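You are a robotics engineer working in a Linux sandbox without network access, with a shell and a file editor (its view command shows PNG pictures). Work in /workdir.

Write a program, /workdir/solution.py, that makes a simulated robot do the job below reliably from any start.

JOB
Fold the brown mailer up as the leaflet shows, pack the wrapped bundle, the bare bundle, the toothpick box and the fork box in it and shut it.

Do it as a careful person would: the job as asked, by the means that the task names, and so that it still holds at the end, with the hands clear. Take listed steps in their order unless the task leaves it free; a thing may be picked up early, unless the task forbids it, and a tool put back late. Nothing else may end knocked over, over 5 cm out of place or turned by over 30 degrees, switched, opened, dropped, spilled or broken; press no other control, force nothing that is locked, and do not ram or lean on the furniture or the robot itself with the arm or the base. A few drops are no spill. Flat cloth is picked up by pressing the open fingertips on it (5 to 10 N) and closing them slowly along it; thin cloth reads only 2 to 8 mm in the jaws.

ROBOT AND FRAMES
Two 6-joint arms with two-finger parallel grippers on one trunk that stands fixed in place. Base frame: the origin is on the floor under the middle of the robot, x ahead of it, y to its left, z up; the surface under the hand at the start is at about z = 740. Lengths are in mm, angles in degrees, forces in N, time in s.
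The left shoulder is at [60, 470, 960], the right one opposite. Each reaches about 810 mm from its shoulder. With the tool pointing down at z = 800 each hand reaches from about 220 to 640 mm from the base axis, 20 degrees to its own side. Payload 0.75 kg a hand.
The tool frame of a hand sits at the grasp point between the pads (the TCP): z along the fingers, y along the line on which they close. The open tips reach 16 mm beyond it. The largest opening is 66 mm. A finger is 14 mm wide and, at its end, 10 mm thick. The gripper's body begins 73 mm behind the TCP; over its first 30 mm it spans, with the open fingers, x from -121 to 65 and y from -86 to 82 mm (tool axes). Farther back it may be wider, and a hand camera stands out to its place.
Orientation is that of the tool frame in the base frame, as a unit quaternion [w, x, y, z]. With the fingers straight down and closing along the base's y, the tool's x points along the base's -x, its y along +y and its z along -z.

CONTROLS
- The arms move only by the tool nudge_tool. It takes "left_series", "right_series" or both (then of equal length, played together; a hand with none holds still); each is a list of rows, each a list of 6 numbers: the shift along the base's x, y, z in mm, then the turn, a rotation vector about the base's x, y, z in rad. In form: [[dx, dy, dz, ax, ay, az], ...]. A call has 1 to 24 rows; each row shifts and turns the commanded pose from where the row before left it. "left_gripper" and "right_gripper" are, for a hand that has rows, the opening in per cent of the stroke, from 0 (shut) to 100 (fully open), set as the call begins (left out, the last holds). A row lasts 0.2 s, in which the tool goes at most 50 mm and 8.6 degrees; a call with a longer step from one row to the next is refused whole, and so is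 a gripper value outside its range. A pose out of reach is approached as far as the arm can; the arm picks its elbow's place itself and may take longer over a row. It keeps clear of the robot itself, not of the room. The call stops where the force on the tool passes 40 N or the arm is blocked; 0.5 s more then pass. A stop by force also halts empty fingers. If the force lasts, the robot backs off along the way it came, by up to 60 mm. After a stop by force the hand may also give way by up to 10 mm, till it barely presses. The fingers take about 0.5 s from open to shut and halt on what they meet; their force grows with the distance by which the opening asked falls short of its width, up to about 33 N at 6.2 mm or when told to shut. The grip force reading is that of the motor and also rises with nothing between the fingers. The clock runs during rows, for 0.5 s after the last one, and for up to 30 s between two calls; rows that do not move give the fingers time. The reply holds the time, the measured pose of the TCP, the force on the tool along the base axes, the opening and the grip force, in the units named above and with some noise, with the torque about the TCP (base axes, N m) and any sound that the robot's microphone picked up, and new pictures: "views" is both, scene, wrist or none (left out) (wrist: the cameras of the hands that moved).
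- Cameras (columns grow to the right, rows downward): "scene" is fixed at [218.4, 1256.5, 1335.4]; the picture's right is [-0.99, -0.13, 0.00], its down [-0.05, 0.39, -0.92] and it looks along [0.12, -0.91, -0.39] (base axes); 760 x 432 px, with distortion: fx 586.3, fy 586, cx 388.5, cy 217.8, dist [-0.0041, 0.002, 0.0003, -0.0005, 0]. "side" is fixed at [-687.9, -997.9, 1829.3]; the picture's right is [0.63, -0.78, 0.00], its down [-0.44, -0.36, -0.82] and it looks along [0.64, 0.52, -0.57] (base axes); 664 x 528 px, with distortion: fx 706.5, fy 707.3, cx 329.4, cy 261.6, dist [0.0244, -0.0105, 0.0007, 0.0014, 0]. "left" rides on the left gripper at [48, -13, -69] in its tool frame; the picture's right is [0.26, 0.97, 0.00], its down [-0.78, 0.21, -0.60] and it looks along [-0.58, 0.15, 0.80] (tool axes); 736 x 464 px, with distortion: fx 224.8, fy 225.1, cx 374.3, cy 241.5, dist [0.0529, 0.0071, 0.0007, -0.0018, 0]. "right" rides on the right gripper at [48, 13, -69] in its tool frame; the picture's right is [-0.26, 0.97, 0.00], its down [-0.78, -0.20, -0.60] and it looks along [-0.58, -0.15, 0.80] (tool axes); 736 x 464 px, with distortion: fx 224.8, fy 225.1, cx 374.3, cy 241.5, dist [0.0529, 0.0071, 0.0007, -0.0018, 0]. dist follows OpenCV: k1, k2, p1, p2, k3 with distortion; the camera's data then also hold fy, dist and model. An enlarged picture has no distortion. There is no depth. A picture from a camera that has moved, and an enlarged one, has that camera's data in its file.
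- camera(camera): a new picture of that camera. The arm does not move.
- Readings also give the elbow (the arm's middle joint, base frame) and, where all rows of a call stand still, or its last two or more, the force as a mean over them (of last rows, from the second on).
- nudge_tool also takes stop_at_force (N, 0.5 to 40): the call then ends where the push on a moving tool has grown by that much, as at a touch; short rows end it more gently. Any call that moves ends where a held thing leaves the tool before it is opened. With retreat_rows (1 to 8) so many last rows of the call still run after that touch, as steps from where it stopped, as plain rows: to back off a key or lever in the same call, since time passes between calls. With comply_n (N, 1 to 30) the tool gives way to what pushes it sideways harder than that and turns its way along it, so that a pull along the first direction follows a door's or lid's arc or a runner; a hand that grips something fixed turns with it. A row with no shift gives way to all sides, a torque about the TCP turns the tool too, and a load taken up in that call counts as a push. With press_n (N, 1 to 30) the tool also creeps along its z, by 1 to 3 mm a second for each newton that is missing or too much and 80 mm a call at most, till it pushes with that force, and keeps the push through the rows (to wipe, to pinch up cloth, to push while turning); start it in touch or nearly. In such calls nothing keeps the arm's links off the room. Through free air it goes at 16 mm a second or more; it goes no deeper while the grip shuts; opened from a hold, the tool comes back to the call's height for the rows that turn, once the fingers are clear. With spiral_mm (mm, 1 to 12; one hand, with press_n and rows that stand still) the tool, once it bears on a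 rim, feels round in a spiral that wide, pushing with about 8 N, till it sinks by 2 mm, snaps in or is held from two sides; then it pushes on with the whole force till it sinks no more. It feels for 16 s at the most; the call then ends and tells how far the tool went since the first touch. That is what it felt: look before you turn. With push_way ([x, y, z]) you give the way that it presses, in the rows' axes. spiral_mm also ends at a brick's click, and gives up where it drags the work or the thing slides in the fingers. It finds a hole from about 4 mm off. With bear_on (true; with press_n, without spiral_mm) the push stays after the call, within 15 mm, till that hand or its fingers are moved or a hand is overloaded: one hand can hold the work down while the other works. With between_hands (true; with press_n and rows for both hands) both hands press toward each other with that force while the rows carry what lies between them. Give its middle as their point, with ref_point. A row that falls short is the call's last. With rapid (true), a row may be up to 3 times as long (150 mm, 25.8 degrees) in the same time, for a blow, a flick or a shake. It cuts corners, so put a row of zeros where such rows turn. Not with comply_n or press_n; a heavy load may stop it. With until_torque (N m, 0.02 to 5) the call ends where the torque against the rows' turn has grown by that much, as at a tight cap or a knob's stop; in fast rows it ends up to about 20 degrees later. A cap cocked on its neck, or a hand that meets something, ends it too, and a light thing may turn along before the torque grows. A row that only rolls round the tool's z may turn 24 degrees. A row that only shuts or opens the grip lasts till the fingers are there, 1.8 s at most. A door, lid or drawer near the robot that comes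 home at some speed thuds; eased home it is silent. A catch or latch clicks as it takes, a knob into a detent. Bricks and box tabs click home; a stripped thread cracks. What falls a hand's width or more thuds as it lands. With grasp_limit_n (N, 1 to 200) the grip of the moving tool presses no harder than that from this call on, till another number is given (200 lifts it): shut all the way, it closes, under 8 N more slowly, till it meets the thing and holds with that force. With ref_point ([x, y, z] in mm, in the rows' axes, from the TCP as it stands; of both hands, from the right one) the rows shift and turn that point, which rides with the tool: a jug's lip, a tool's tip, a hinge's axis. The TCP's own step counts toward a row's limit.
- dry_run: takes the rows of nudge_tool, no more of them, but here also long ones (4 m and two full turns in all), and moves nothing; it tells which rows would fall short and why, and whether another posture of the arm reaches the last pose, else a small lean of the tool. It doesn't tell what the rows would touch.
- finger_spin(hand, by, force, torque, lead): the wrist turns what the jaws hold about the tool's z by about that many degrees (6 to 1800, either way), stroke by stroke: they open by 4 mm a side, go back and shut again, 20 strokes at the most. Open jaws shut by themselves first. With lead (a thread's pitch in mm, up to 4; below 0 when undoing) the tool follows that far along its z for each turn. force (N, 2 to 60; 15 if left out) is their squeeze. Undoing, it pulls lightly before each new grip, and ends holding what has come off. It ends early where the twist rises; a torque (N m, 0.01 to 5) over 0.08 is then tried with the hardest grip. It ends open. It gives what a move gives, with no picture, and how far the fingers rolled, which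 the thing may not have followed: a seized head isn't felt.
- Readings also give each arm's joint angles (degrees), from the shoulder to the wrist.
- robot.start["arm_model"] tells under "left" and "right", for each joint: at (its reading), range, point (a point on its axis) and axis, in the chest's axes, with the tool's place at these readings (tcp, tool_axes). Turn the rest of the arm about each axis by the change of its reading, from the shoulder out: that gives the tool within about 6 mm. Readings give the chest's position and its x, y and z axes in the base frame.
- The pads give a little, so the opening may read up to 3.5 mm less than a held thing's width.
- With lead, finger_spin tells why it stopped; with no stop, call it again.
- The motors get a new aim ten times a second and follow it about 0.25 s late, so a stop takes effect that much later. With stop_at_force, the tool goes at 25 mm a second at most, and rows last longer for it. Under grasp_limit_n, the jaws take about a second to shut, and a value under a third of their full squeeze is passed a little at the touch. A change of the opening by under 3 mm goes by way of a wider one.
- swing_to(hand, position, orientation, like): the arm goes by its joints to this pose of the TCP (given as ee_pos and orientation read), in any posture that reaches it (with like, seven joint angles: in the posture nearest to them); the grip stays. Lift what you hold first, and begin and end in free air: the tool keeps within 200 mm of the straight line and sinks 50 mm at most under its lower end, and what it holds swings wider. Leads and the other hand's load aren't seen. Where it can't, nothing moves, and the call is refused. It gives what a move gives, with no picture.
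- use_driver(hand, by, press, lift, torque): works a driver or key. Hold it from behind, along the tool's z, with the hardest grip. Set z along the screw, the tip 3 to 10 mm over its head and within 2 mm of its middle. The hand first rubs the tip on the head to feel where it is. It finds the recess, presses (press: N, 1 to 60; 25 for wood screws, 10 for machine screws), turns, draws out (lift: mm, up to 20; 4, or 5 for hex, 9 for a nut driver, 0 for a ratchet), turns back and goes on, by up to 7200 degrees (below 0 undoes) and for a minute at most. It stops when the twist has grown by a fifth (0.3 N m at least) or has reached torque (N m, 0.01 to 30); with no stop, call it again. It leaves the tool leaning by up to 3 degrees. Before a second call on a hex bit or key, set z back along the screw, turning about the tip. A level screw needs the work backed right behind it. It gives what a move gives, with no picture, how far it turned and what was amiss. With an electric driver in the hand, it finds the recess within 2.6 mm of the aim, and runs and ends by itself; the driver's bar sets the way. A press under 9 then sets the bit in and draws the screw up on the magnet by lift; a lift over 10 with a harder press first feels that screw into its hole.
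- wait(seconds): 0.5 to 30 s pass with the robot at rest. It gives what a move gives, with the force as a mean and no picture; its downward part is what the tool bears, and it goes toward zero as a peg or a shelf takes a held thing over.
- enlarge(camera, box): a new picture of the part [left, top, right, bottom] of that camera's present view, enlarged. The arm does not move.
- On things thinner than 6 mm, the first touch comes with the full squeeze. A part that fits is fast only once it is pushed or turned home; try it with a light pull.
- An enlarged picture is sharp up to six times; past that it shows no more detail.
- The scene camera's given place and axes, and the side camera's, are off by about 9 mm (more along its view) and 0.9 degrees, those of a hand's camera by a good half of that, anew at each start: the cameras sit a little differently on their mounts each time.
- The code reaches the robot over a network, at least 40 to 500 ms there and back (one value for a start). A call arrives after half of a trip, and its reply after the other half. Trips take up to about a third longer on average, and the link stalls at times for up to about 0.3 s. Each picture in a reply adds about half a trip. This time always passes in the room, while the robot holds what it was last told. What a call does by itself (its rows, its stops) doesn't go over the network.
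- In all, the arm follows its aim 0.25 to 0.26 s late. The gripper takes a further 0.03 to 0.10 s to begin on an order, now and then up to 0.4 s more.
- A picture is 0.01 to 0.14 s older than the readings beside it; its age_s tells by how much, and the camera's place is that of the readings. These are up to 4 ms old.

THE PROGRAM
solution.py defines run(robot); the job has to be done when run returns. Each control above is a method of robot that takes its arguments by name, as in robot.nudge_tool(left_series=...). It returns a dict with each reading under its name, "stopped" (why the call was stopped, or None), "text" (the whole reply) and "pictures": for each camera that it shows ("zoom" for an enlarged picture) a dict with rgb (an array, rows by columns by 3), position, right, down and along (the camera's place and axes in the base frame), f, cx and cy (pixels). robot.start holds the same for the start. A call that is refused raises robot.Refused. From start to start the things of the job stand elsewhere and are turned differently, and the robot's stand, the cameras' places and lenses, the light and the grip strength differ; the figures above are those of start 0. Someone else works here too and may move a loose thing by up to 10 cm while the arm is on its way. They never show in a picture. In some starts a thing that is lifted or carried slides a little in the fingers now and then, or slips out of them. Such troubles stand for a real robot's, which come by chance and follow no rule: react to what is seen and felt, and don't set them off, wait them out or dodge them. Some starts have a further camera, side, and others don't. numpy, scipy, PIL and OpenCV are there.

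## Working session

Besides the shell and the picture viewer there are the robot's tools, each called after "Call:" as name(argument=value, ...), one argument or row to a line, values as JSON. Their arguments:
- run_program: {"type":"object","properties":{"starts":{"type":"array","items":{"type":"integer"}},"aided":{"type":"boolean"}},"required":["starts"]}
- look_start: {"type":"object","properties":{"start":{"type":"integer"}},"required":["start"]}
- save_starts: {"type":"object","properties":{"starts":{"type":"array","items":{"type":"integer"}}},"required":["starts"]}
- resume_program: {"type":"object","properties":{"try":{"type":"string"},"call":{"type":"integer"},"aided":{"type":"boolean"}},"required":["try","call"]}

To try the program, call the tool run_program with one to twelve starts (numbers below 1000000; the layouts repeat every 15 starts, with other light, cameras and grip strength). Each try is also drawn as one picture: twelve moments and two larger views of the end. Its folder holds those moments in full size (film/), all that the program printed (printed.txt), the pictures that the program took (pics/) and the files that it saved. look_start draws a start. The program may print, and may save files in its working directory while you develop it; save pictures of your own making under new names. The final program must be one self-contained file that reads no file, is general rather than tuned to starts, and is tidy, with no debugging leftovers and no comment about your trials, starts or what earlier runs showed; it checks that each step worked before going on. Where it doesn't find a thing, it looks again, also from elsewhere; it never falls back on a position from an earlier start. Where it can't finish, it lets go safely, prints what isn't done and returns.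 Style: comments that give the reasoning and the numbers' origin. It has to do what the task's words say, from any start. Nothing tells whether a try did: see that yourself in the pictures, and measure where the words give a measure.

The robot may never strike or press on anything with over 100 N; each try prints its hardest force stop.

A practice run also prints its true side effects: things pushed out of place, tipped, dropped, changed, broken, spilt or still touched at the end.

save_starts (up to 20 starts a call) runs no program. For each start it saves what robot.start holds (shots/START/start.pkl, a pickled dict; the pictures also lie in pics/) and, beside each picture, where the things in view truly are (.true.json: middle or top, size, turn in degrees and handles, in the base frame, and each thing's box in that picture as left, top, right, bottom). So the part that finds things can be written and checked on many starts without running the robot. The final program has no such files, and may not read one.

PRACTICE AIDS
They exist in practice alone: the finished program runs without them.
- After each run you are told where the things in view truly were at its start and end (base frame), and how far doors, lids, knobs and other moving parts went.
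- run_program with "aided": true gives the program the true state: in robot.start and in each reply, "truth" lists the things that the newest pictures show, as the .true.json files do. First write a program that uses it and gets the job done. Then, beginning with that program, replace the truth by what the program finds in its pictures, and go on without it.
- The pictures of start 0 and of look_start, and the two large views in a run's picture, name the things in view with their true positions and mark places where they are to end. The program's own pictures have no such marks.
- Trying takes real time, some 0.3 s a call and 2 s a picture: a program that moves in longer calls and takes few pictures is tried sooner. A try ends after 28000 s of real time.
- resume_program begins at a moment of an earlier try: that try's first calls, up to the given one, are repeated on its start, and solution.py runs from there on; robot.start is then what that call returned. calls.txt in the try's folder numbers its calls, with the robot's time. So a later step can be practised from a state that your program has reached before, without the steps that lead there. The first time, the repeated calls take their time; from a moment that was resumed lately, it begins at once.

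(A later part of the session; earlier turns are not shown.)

View /workdir/tmp/p.png

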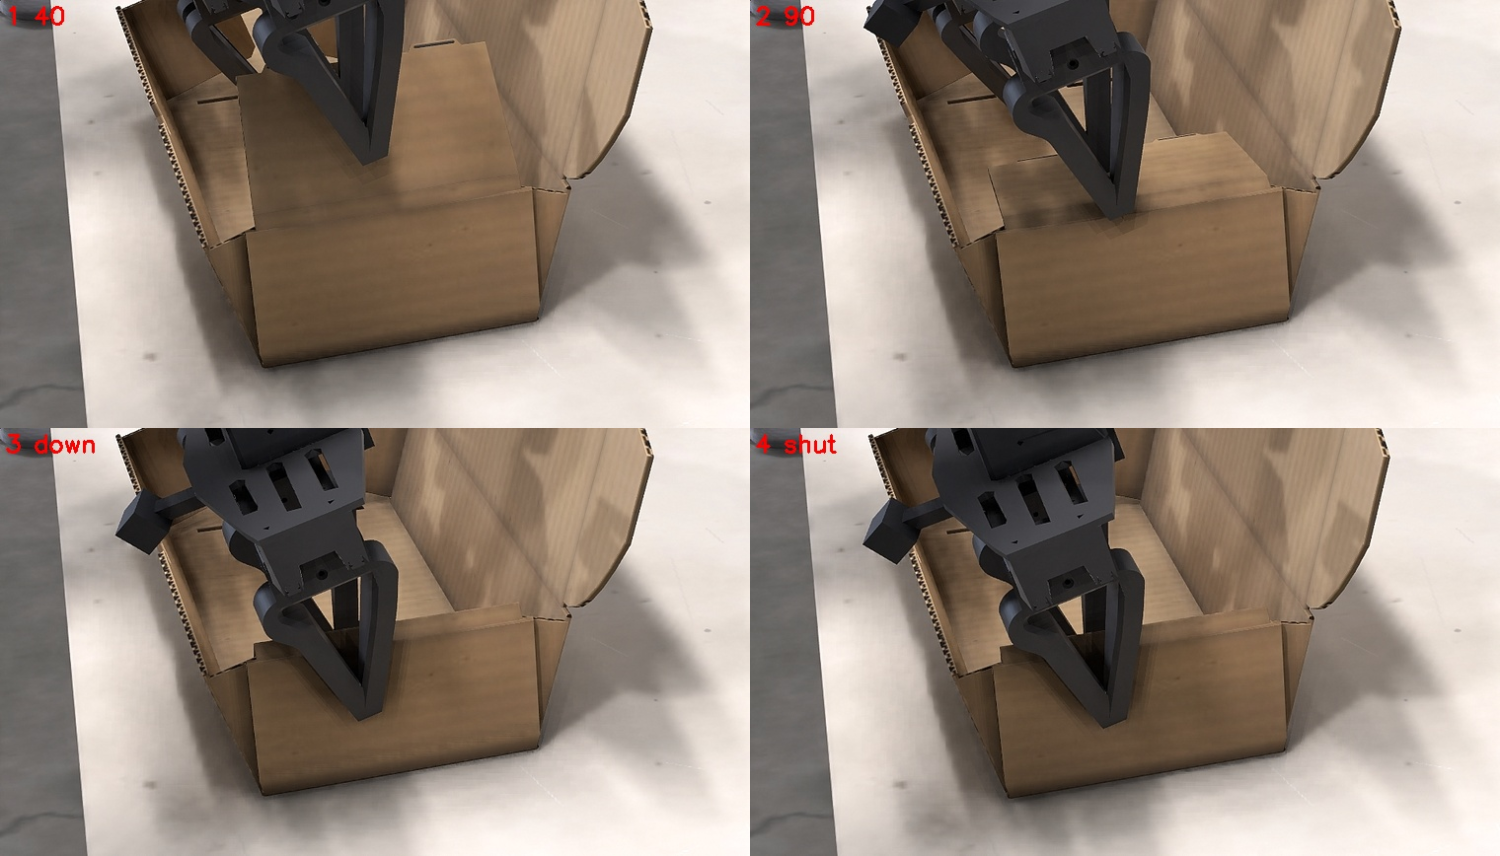

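```bash
cd /workdir; ls; wc -l src/*.py; ls exp tmp runs | head -150
```

```text
__pycache__
build.sh
exp
pics
runs
shots
solution.py
src
start0
tmp
  103 src/a_math.py
   80 src/b_kin.py
   98 src/c_mailer.py
   62 src/d_view.py
  198 src/e_fit.py
  147 src/f_arm.py
   45 src/g_calib.py
   62 src/h_job.py
  116 src/i_walls.py
   70 src/j_sides.py
   58 src/x_geom.py
   92 src/y_debug.py
 1131 total
exp:
e01.py
e02.py
e03.py
e04.py
e05.py
e06.py
e07.py
e08.py
e09.py
e10.py
e11.py
e12.py
e13.py
e14.py
e15.py
e16.py
e17.py
e18.py

runs:
002_start8
003_start8
004_start8
005_start2
005_start5
005_start8
006_start8
007_start4
008_start4
009_start4
010_start4
011_start4
012_start4
013_start4
014_start4
015_start4
016_start4
017_start4
018_start4
019_start4
020_start4
021_start4
022_start4
023_start4
024_start4
025_start4
026_start4
027_start4
028_start4
029_start4
030_start4
031_start4
032_start4
033_start4
034_start4
035_start4
036_start4
037_start4
038_start4

tmp:
cams.pkl
chk.py
fake.py
geo.py
geom.py
kp.py
m_scene.png
mont.py
p.png
plot.py
rect.png
rect.py
show.sh
snaps.py
t1.py
t10.py
t11.py
t12.py
t13.py
t14.py
t15.py
t16.py
t17.py
t18.py
t19.py
t2.py
t20.py
t21.py
t22.py
t23.py
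t3.py
t4.py
t5.py
t6.py
t7.py
t8.py
t9.py
util.py
```

```bash
cd /workdir; cat src/a_math.py src/b_kin.py src/c_mailer.py
```

```text
import time
import numpy as np
import cv2
from scipy.optimize import least_squares
from scipy.spatial.transform import Rotation

HANDS = ("left", "right")
SIDE = {"left": 1.0, "right": -1.0}     # sign of y on each hand's own side
EX, EY, EZ = np.eye(3)
TABLE = 740.0
OPEN = 66.0                             # the widest opening
TIP = np.array([0.0, 0.0, 16.0])        # the middle between the fingers' ends (tool frame)
PAD_X, PAD_Y = 7.0, 9.5                 # half a finger's width, and its thickness


def unit(v):
    v = np.asarray(v, float)
    return v / np.linalg.norm(v)


def rot(axis, degrees):
    return cv2.Rodrigues(unit(axis) * np.radians(degrees))[0]


def expm(vector):
    return cv2.Rodrigues(np.asarray(vector, float))[0]


def logm(R):
    return Rotation.from_matrix(R).as_rotvec()


def pose(R=np.eye(3), p=(0, 0, 0)):
    T = np.eye(4)
    T[:3, :3], T[:3, 3] = R, p
    return T


def inv(T):
    return pose(T[:3, :3].T, -T[:3, :3].T @ T[:3, 3])


def apply(T, points):
    return np.asarray(points, float) @ T[:3, :3].T + T[:3, 3]


def other(hand):
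    return HANDS[1 - HANDS.index(hand)]


def steps(first, last, size):
    """Even steps of at most this size that lead from first to last."""
    return np.linspace(first, last, max(1, int(np.ceil(abs(last - first) / size))) + 1)[1:]


def tip_of(T):
    return apply(T, TIP)


def turn_about(point, axis, degrees):
    R = rot(axis, degrees)
    return pose(R, point - R @ point)


def blend(A, B, s):
    """The pose a share s of the way from A to B."""
    R = expm(s * logm(B[:3, :3] @ A[:3, :3].T)) @ A[:3, :3]
    return pose(R, (1 - s) * A[:3, 3] + s * B[:3, 3])


def read_pose(reply, hand):
    w, x, y, z = reply[hand + "_orientation"]
    return pose(Rotation.from_quat([x, y, z, w]).as_matrix(), reply[hand + "_ee_pos"])


def twist(x):
    """The pose of a small shift (mm) and turn (rad)."""
    return pose(expm(x[3:6]), x[:3])


def untwist(T):
    return np.concatenate([T[:3, 3], logm(T[:3, :3])])


def on_table(x, y, yaw):
    return pose(rot(EZ, yaw), (x, y, TABLE))


def yaw_of(T):
    return np.degrees(np.arctan2(T[1, 0], T[0, 0]))


def spread(mm, degrees):
    """Six standard deviations, for a shift and a turn."""
    return np.concatenate([np.broadcast_to(mm, 3), np.radians(np.broadcast_to(degrees, 3))])


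class Trouble(Exception):
    """A step did not work and could not be put right."""


class Halt(Trouble):
    """The robot stopped a move."""


class Chain:
    """An arm's kinematics. The right arm reads as the mirror image of the left one."""

    def __init__(self, start, hand):
        model = start["arm_model"][hand]
        points = np.array(model["point"])
        self.side = SIDE[hand]
        self.shoulder = points[1] + np.round(start["chest position"], -1)
        self.upper = np.linalg.norm(points[3] - points[1])
        self.fore = np.linalg.norm(points[5] - points[3])
        self.hand = np.linalg.norm(model["tcp"] - points[5])
        elbow = points[3] - points[1]
        self.crank = np.degrees(np.arctan2(np.hypot(*elbow[:2]), elbow[2])) - model["at"][1]
        self.range = np.delete(np.array(model["range"]), 2, 0)

    def frames(self, q):
        """The tool's pose, and each joint's axis and a point on it."""
        s = self.side
        R1 = rot(EZ, -s * q[0])
        elbow = self.shoulder + R1 @ rot(EY, q[1] + self.crank) @ EZ * self.upper
        R3 = R1 @ rot(EY, q[1] + q[2])
        wrist = elbow + R3[:, 2] * self.fore
        R4 = R3 @ rot(EZ, -s * q[3])
        R5 = R4 @ rot(EY, q[4])
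        R6 = R5 @ rot(EZ, -s * q[5])
        axes = np.array([-s * EZ, R1[:, 1], R1[:, 1], -s * R3[:, 2], R4[:, 1], -s * R5[:, 2]])
        points = np.array([self.shoulder, self.shoulder, elbow, wrist, wrist, wrist])
        return pose(R6, wrist + R6[:, 2] * self.hand), axes, points

    def forward(self, q):
        return self.frames(q)[0]

    def place_wrist(self, wrist):
        """The first three joints, elbow up, for a place of the wrist."""
        w = wrist - self.shoulder
        d = min(np.linalg.norm(w), self.upper + self.fore - 0.5)
        lean = np.arctan2(np.hypot(w[0], w[1]), w[2])
        a = np.arccos((self.upper ** 2 + d * d - self.fore ** 2) / (2 * self.upper * d))
        b = np.arccos((self.fore ** 2 + d * d - self.upper ** 2) / (2 * self.fore * d))
        q1 = np.degrees(lean - a) - self.crank
        return -self.side * np.degrees(np.arctan2(w[1], w[0])), q1, np.degrees(lean + b) - q1

    def inverse(self, T, flipped=False):
        """The joints for a pose. All planned poses bend the wrist the same way, so it never has to flip."""
        s = self.side
        q0, q1, q2 = self.place_wrist(T[:3, 3] - T[:3, 2] * self.hand)
        M = (rot(EZ, -s * q0) @ rot(EY, q1 + q2)).T @ T[:3, :3]
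        roll = -s * np.degrees(np.arctan2(M[1, 2], M[0, 2]))
        bend = np.degrees(np.arccos(np.clip(M[2, 2], -1, 1)))
        spin = -s * np.degrees(np.arctan2(M[2, 1], -M[2, 0]))
        wrist = (roll + 180, -bend, spin + 180) if flipped else (roll, bend, spin)
        return (np.array([q0, q1, q2, *wrist]) + 180) % 360 - 180

    def between(self, a, b, s):
        """The joints a share s of the way from a to b: the tips go straight and the wrist's joints turn evenly."""
        q = a + s * (b - a)
        tip = (1 - s) * tip_of(self.forward(a)) + s * tip_of(self.forward(b))
        for _ in range(8):
            T, axes, points = self.frames(q)
            miss = tip - tip_of(T)
            if np.linalg.norm(miss) < 0.05:
                break
            J = np.radians(np.cross(axes[:3], tip_of(T) - points[:3])).T
            q[:3] += np.linalg.solve(J.T @ J + 0.05 * np.eye(3), J.T @ miss)
        return q

    def length(self, a, b):
        """The size of a move in mm, by its fastest sixth. A degree counts as 5 mm, much as in a row's limits."""
        poses = [self.forward(self.between(a, b, s)) for s in np.linspace(0, 1, 7)]
        change = np.array([untwist(inv(A) @ B) for A, B in zip(poses, poses[1:])])
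        return max(6 * np.linalg.norm(change[:, :3], axis=1).max(),
                   30 * np.degrees(np.linalg.norm(change[:, 3:], axis=1).max()), 3 * np.abs(b - a).max())

    def margin(self, T):
        """How far a pose is inside the arm's limits: the least of the joints' room in degrees and the reach in mm."""
        q = self.inverse(T)
        reach = self.upper + self.fore - np.linalg.norm(T[:3, 3] - T[:3, 2] * self.hand - self.shoulder)
        return min(reach, (q - self.range[:, 0]).min(), (self.range[:, 1] - q).min())


# ---------------------------------------------------------------------------
# The mailer. Its frame: origin in the middle of the floor panel's underside, X toward the lid,
# Y to the left, Z up. All sizes (mm) were measured on rectified pictures of the flat blank.
# ---------------------------------------------------------------------------
CARD = 3.0
HALF_DEPTH, HALF_LENGTH, WALL = 55.5, 137.2, 56.8      # between the creases
LID_X, TUCK_X, TUCK_END = 112.3, 220.4, 272.0
EAR_Y, WING_Y, TOP_Y, INNER_Y, INNER_END = 133.8, 126.2, 194.4, 201.0, 255.0


def both_halves(points):
    return points + [(x, -y) for x, y in points[::-1]]


def die_cut():
    """name: (parent, point on the crease, way from the crease into the panel, outline)."""
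    ear = [(58.0, EAR_Y), (58.0, 180.5), (61.5, 184.5), (94.0, 184.5), (109.0, 160.0), (110.5, EAR_Y)]
    wing = [(113.5, WING_Y), (115.5, 134.0), (121.5, 144.0), (131.0, 154.0), (144.5, 164.0), (161.0, 174.0),
            (197.0, 174.0), (213.0, WING_Y)]
    panels = {
        "floor": (None, None, None, both_halves([(-HALF_DEPTH, HALF_LENGTH), (HALF_DEPTH, HALF_LENGTH)])),
        "front": ("floor", (-HALF_DEPTH, 0), (-1, 0), both_halves(
            [(-101.0, 0.1), (-104.0, 8.0), (-112.0, 11.0), (-112.0, EAR_Y), (-HALF_DEPTH, EAR_Y)])),
        "back": ("floor", (HALF_DEPTH, 0), (1, 0), both_halves([(HALF_DEPTH, EAR_Y), (LID_X, EAR_Y)])),
        "lid": ("back", (LID_X, 0), (1, 0), both_halves([(LID_X, WING_Y), (TUCK_X, WING_Y)])),
        "tuck": ("lid", (TUCK_X, 0), (1, 0), both_halves(
            [(TUCK_X, 122.5), (251.0, 122.0), (261.5, 119.0), (269.0, 111.5), (TUCK_END, 101.0)])),
    }
    for hand, s in SIDE.items():
        for name, parent, y, outline in (
                ("front ear", "front", EAR_Y, [(-x, y) for x, y in ear]),
                ("back ear", "back", EAR_Y, ear),
                ("wing", "lid", WING_Y, wing),
                ("outer", "floor", HALF_LENGTH, [(-56.3, HALF_LENGTH), (-56.3, TOP_Y), (56.3, TOP_Y), (56.3, HALF_LENGTH)]),
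                ("top", hand + " outer", TOP_Y, [(-52.5, TOP_Y), (-52.5, INNER_Y), (52.5, INNER_Y), (52.5, TOP_Y)]),
                ("inner", hand + " top", INNER_Y, [(-52.5, INNER_Y), (-50.8, INNER_END), (50.8, INNER_END), (52.5, INNER_Y)])):
            panels[f"{hand} {name}"] = (parent, (0, s * y), (0, s), [(a, s * b) for a, b in outline])
    return panels


PANELS = die_cut()
NAMES = list(PANELS)
HINGES = NAMES[1:]
MAP_ORIGIN, MAP_SCALE = np.array([-130.0, -280.0]), 2


def panel_map():
    """The flat blank as a raster of panel numbers (-1: no card)."""
    raster = np.full((560 * MAP_SCALE, 420 * MAP_SCALE), -1, np.int16)
    for k, name in enumerate(NAMES):
        corners = (np.array(PANELS[name][3]) - MAP_ORIGIN) * MAP_SCALE
        cv2.fillPoly(raster, [np.round(corners).astype(np.int32)], k)
    return raster


PANEL_MAP = panel_map()


def panel_at(flat):
    cell = np.round(np.clip((flat[..., :2] - MAP_ORIGIN) * MAP_SCALE, 0, np.array(PANEL_MAP.shape[::-1]) - 1))
    cell = cell.astype(int)
    return PANEL_MAP[cell[..., 1], cell[..., 0]]


def panel_poses(frame, angles):
    """For each panel the pose that takes its flat coordinates (z = 0 in mid-card) to the base frame."""
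    poses = {"floor": frame @ pose(p=(0, 0, CARD / 2))}
    for name in HINGES:
        parent, point, way, _ = PANELS[name]
        poses[name] = poses[parent] @ turn_about(np.append(point, 0.0), np.cross(np.append(way, 0), EZ),
                                                 angles.get(name, 0.0))
    return poses


def edge_samples(spacing=7.0):
    """Points along every panel's rim: panel number, flat place, outward normal, and whether it is a cut edge."""
    rows = []
    for k, name in enumerate(NAMES):
        corners = np.array(PANELS[name][3], float)
        for a, b in zip(corners, np.roll(corners, -1, 0)):
            length = np.linalg.norm(b - a)
            if length < 6:
                continue
            normal = np.array([b[1] - a[1], a[0] - b[0]]) / length
            if panel_at((a + b) / 2 + 1.5 * normal) == k:
                normal = -normal
            count = max(1, int(length / spacing))
            for s in (np.arange(count) + 0.5) / count:
                point = a + s * (b - a)
                beyond = panel_at(point + 1.2 * normal)
                joined = beyond >= 0 and (PANELS[NAMES[beyond]][0] == name or PANELS[name][0] == NAMES[beyond])
                rows.append([k, *point, *normal, not joined])
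    return np.array(rows)


RIM = edge_samples()
```

```bash
cd /workdir; cat src/f_arm.py src/g_calib.py src/h_job.py
```

```text
# ---------------------------------------------------------------------------
# Moving the arms
# ---------------------------------------------------------------------------
# A joint rests behind its command by sag and friction. In degrees, fitted to logged free moves:
# SAG per N m of the arm's own weight, and DRAG plus LOAD_DRAG per N m against the way it last turned.
SAG = np.array([0, 0.2, 0.083, 0.3, 0.18, 0])
DRAG = np.array([0.17, 0.62, 0.0, 0.15, 0.28, 0.18])
LOAD_DRAG = np.array([0, 0.08, 0.15, 0, 0, 0])
GIVE = 1 / np.array([2.4, 4.6, 4.0, 0.9, 1.4, 0.3])       # degrees per N m from outside
NO_PUSH = np.zeros(3)


class Arm:
    """Turns wanted true poses into commanded ones, and readings into true poses."""

    def __init__(self, start, hand):
        self.name = hand
        self.chain = Chain(start, hand)
        self.offset = np.zeros(6)        # true joint angles less their readings
        self.given_mount = inv(read_pose(start, hand)) @ View(start["pictures"][hand]).given
        self.mount = self.given_mount    # the camera in the tool frame
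        self.update(start)
        self.trim = np.zeros(6)          # what is learnt of the lag beyond the fitted figures
        self.rebase()

    def update(self, reply):
        self.joints = self.chain.inverse(read_pose(reply, self.name), reply[self.name + "_joint angles"][5] < 0)
        self.opening = reply[self.name + "_opening"]
        self.force = np.array(reply[self.name + "_ft_force"])

    @property
    def pose(self):
        return self.chain.forward(self.joints + self.offset)

    @property
    def goal(self):
        return self.chain.forward(self.aim + self.offset)

    def weight_torque(self, q):
        """N m at each joint, from rough link masses (kg) of an arm of this size."""
        T, axes, points = self.chain.frames(q)
        elbow, wrist = points[2], points[3]
        links = ((0.8, 0.69 * elbow + 0.31 * points[0], 2), (0.32, 0.65 * elbow + 0.35 * wrist, 3),
                 (0.41, 0.15 * elbow + 0.85 * wrist, 4), (0.72, apply(T, [-8, 0, -100]), 6))
        torque = np.zeros(6)
        for mass, centre, carried_by in links:
            torque[:carried_by] += (np.cross(centre - points, -0.00981 * mass * EZ) * axes).sum(1)[:carried_by]
        return torque

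    def command(self, q):
        load = self.weight_torque(q)
        T, axes, points = self.chain.frames(q)
        effort = (np.cross(tip_of(T) - points, self.push / 1000) * axes).sum(1)
        friction = self.heading * (DRAG + LOAD_DRAG * np.abs(load - effort))
        return self.chain.forward(q - SAG * load + GIVE * effort + friction + self.trim)

    def rebase(self):
        """At the start and after a stop the robot is told to stay just where it is."""
        self.aim = self.joints.copy()    # the readings that the last row asked for
        self.heading = np.zeros(6)       # -1..1: which way each joint last turned
        self.push = NO_PUSH              # N that the fingertips are to put on what they touch
        self.sent = self.command(self.aim)

    def row(self, joints, push):
        """The row that brings the arm to these true joint angles, pushing there with that force."""
        q = joints - self.offset
        self.heading = np.clip(self.heading + (q - self.aim) / 0.15, -1, 1)
        self.aim, self.push = q, push
        before, self.sent = self.sent, self.command(q)
        return [*(self.sent[:3, 3] - before[:3, 3]), *logm(self.sent[:3, :3] @ before[:3, :3].T)]


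def hand_pose(place, along, across, point=TIP):
    """The TCP pose with the tool's `point` at `place`, the fingers pointing `along`, the camera toward `across`."""
    z = unit(along)
    x = unit(across - z * np.dot(across, z))
    R = np.column_stack([x, np.cross(z, x), z])
    return pose(R, place - R @ point)


class Rig:
    """Both arms, moved together along paths of true poses."""

    def __init__(self, robot):
        self.robot = robot
        self.arms = {hand: Arm(robot.start, hand) for hand in HANDS}
        self.reply = robot.start

    def move(self, paths, speed=120.0, grip=None, free=(), pause=0, **options):
        """Runs each hand through its list of poses, or of (pose, push); the k-th ones are reached together.

        Hands named in `free` end in free air, so what they miss their aim by is learnt as trim.
        """
        paths = {hand: [w if isinstance(w, tuple) else (w, NO_PUSH) for w in (path if isinstance(path, list) else [path])]
                 for hand, path in paths.items()}
        plan = {hand: [(arm.aim + arm.offset, arm.push)] for hand, arm in self.arms.items()}
        for k in range(max(map(len, paths.values()), default=1)):
            legs, rows = {}, 1
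            for hand, arm in self.arms.items():
                a, pushed = plan[hand][-1]
                b, push = a, pushed
                if k < len(paths.get(hand, ())):
                    T, push = paths[hand][k]
                    if arm.chain.margin(T) < 0:
                        raise Trouble(f"the {hand} arm does not reach far enough")
                    b = arm.chain.inverse(T)
                legs[hand] = a, b, pushed, push
                # A row lasts 0.2 s and changes a push by 3 N at most.
                rows = max(rows, arm.chain.length(a, b) / (0.2 * speed), np.linalg.norm(push - pushed) / 3)
            for hand, (a, b, pushed, push) in legs.items():
                plan[hand] += [(self.arms[hand].chain.between(a, b, s), pushed + s * (push - pushed))
                               for s in steps(0, 1, 1 / (rows - 0.05))]
        plan = {hand: rows[1:] + rows[-1:] * pause for hand, rows in plan.items()}
        PLAN(self, plan, speed, grip)
        for first in range(0, len(plan["left"]), 24):
            call = {hand + "_series": [self.arms[hand].row(*step) for step in plan[hand][first:first + 24]] for hand in HANDS}
            if first == 0:
                call.update({hand + "_gripper": float(np.clip(100 * mm / OPEN, 0, 100)) for hand, mm in (grip or {}).items()})
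            self.take(self.robot.nudge_tool(**call, **options))
            TRACE(self, HANDS)
            short = [hand for hand in HANDS if self.reply["stopped"] or hand + " hand out of reach" in self.reply["text"]]
            for hand in short:
                self.arms[hand].rebase()
            if short:
                raise Halt(self.reply["stopped"] or f"the {short[0]} arm fell short")
        for hand in free:
            arm = self.arms[hand]
            arm.trim += 0.6 * np.clip(arm.aim - arm.joints, -0.6, 0.6)

    def take(self, reply):
        self.reply = reply
        for arm in self.arms.values():
            arm.update(reply)

    def wait(self, seconds):
        for part in np.diff([*range(0, seconds, 30), seconds]):
            self.take(self.robot.wait(seconds=float(part)))

    def set_grip(self, hand, mm):
        """The fingers take up to a second, delays included; rows that stand still give them that time."""
        self.move({}, grip={hand: mm}, pause=3)

    def back_off(self, hand, mm):
        """The pose that far back along the fingers."""
        return self.arms[hand].goal @ pose(p=(0, 0, -mm))


# ---------------------------------------------------------------------------
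# Calibration: the flat blank is a target of known shape for the hand cameras
# ---------------------------------------------------------------------------
OFFSET_SD = np.array([1.0, 1.5, 1.5, 2.5, 2.5, 2.5])      # degrees; together the task's 2 to 6
STILL = spread(0, 0)


def sight_blank(view):
    """A camera's pose in the flat blank's frame and the information on it, or None if the blank is not clear."""
    frame, agreement = find_blank(view)
    if agreement < 0.5:
        return None
    fit = Fit([view], frame, {}, STILL, {}, [spread(20, 4)], (20, 14, 10, 6, 4, 3, 3))
    if fit.matched.sum() < 60 or fit.share < 0.6:
        return None
    return inv(frame) @ view.pose, fit.evidence[-6:, -6:]


def calibrate(arms, sightings, mounts, frames):
    """Sets the arms' joint offsets and camera mounts; returns the blank's frames.

    A sighting is (hand, joint readings, number of the blank's frame, camera pose in it, information).
    """
    # The joints' play lets a camera lie about 0.7 mm and 0.12 degrees off any rigid model.
    play = np.diag(spread(0.7, 0.12) ** 2)
    roots = [np.linalg.cholesky(np.linalg.inv(np.linalg.inv(s[4] + 1e-4 * np.linalg.inv(play)) + play)).T for s in sightings]

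    def unpack(x):
        hands = {hand: (x[12 * k:][:6], mounts[hand][0] @ twist(x[12 * k + 6:])) for k, hand in enumerate(HANDS)}
        return hands, [frame @ twist([*x[24 + 3 * k:][:2], 0, 0, 0, x[26 + 3 * k]]) for k, frame in enumerate(frames)]

    def misses(x):
        hands, placed = unpack(x)
        out = [root @ untwist(inv(placed[k] @ seen) @ arms[hand].chain.forward(q + hands[hand][0]) @ hands[hand][1])
               for root, (hand, q, k, seen, _) in zip(roots, sightings)]
        for k, hand in enumerate(HANDS):
            out += [x[12 * k:][:6] / OFFSET_SD, np.linalg.cholesky(mounts[hand][1]).T @ x[12 * k + 6:][:6]]
        return np.concatenate(out)
    result = least_squares(misses, np.zeros(24 + 3 * len(frames)), loss="soft_l1", f_scale=2.0, x_scale="jac")
    hands, placed = unpack(result.x)
    for hand in HANDS:
        arms[hand].offset, arms[hand].mount = hands[hand]
    return placed, np.linalg.norm(result.fun[:6 * len(sightings)].reshape(-1, 6), axis=1)


PARK = (-40, 255, 115)


class Cell(Rig):
    """The arms together with what is known of the cameras and the mailer."""

    def __init__(self, robot):
        super().__init__(robot)
        self.frame = None                # the mailer's pose
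        self.angles = {name: 0.0 for name in HINGES}
        self.scene = None                # the scene camera's true pose

    def at(self, hand, place, along=(0, 0, -1), across=(-1, 0, 0), point=TIP):
        """A hand's pose, given in the mailer's frame as for the left hand and mirrored for the right one."""
        mirror = np.array([1, SIDE[hand], 1])
        return self.frame @ hand_pose(mirror * place, mirror * along, mirror * across, mirror * point)

    def on(self, hand, panel, angles, place, along, across, point=TIP, frame=None):
        """The same in the flat coordinates of a panel, with the creases at these angles."""
        mirror = np.array([1, SIDE[hand], 1])
        poses = panel_poses(self.frame if frame is None else frame, {**self.angles, **angles})
        return poses[panel] @ hand_pose(mirror * place, mirror * along, mirror * across, mirror * point)

    def parked(self, hand, like=None):
        """Upright beside the mailer, where the hand has room to roll; rolled as it is for the pose `like`."""
        arm = self.arms[hand]
        q, w = arm.chain.inverse(self.at(hand, PARK)), arm.chain.inverse(arm.goal if like is None else like)
        q[5] = np.clip(w[5] + w[3] * np.cos(np.radians(w[4])), -170, 170)
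        return arm.chain.forward(q)

    def travel(self, hand, T, opening=0.0):
        self.move({hand: [self.parked(hand), self.parked(hand, T), T]}, speed=170, grip={hand: opening}, free=[hand])

    def hand_view(self, hand):
        view = View(self.robot.camera(camera=hand)["pictures"][hand])
        view.pose = self.arms[hand].pose @ self.arms[hand].mount
        return view

    def survey(self):
        """Finds the blank and calibrates both arms and the scene camera on it."""
        start = self.robot.start
        self.frame = find_blank(View(start["pictures"]["left"]))[0]
        stations = (((-30, 170, 190), (0, 0, -1), (-1, 0.6, 0)), ((-70, 140, 120), (0.35, -0.2, -1), (-1, 0.1, 0)),
                    ((10, 200, 120), (0, -0.5, -1), (-0.2, 1, 0)), ((-70, 200, 90), (0.1, -0.4, -1), (-0.8, 0.8, 0)),
                    ((-40, 130, 110), (-0.1, 0, -1), (-1, -0.3, 0)))
        sightings, views = [], {hand: [] for hand in HANDS}
        for station in stations:
            self.move({hand: self.at(hand, *station) for hand in HANDS}, free=HANDS, pause=1)
            for hand in HANDS:
                view = self.hand_view(hand)
                views[hand].append(view)
                seen = sight_blank(view)
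                if seen:
                    sightings.append((hand, self.arms[hand].joints, 0, *seen))
        mounts = {hand: fit_mount(views[hand], self.arms[hand].given_mount) for hand in HANDS}
        (self.frame,), misses = calibrate(self.arms, sightings, mounts, [self.frame])
        view = View(self.robot.camera(camera="scene")["pictures"]["scene"])
        self.scene = self.frame @ sight_blank(view)[0]
        self.scene_K = view.K
        LOG("survey", len(sightings), misses, self.frame[:2, 3], yaw_of(self.frame), *[self.arms[h].offset for h in HANDS])
```

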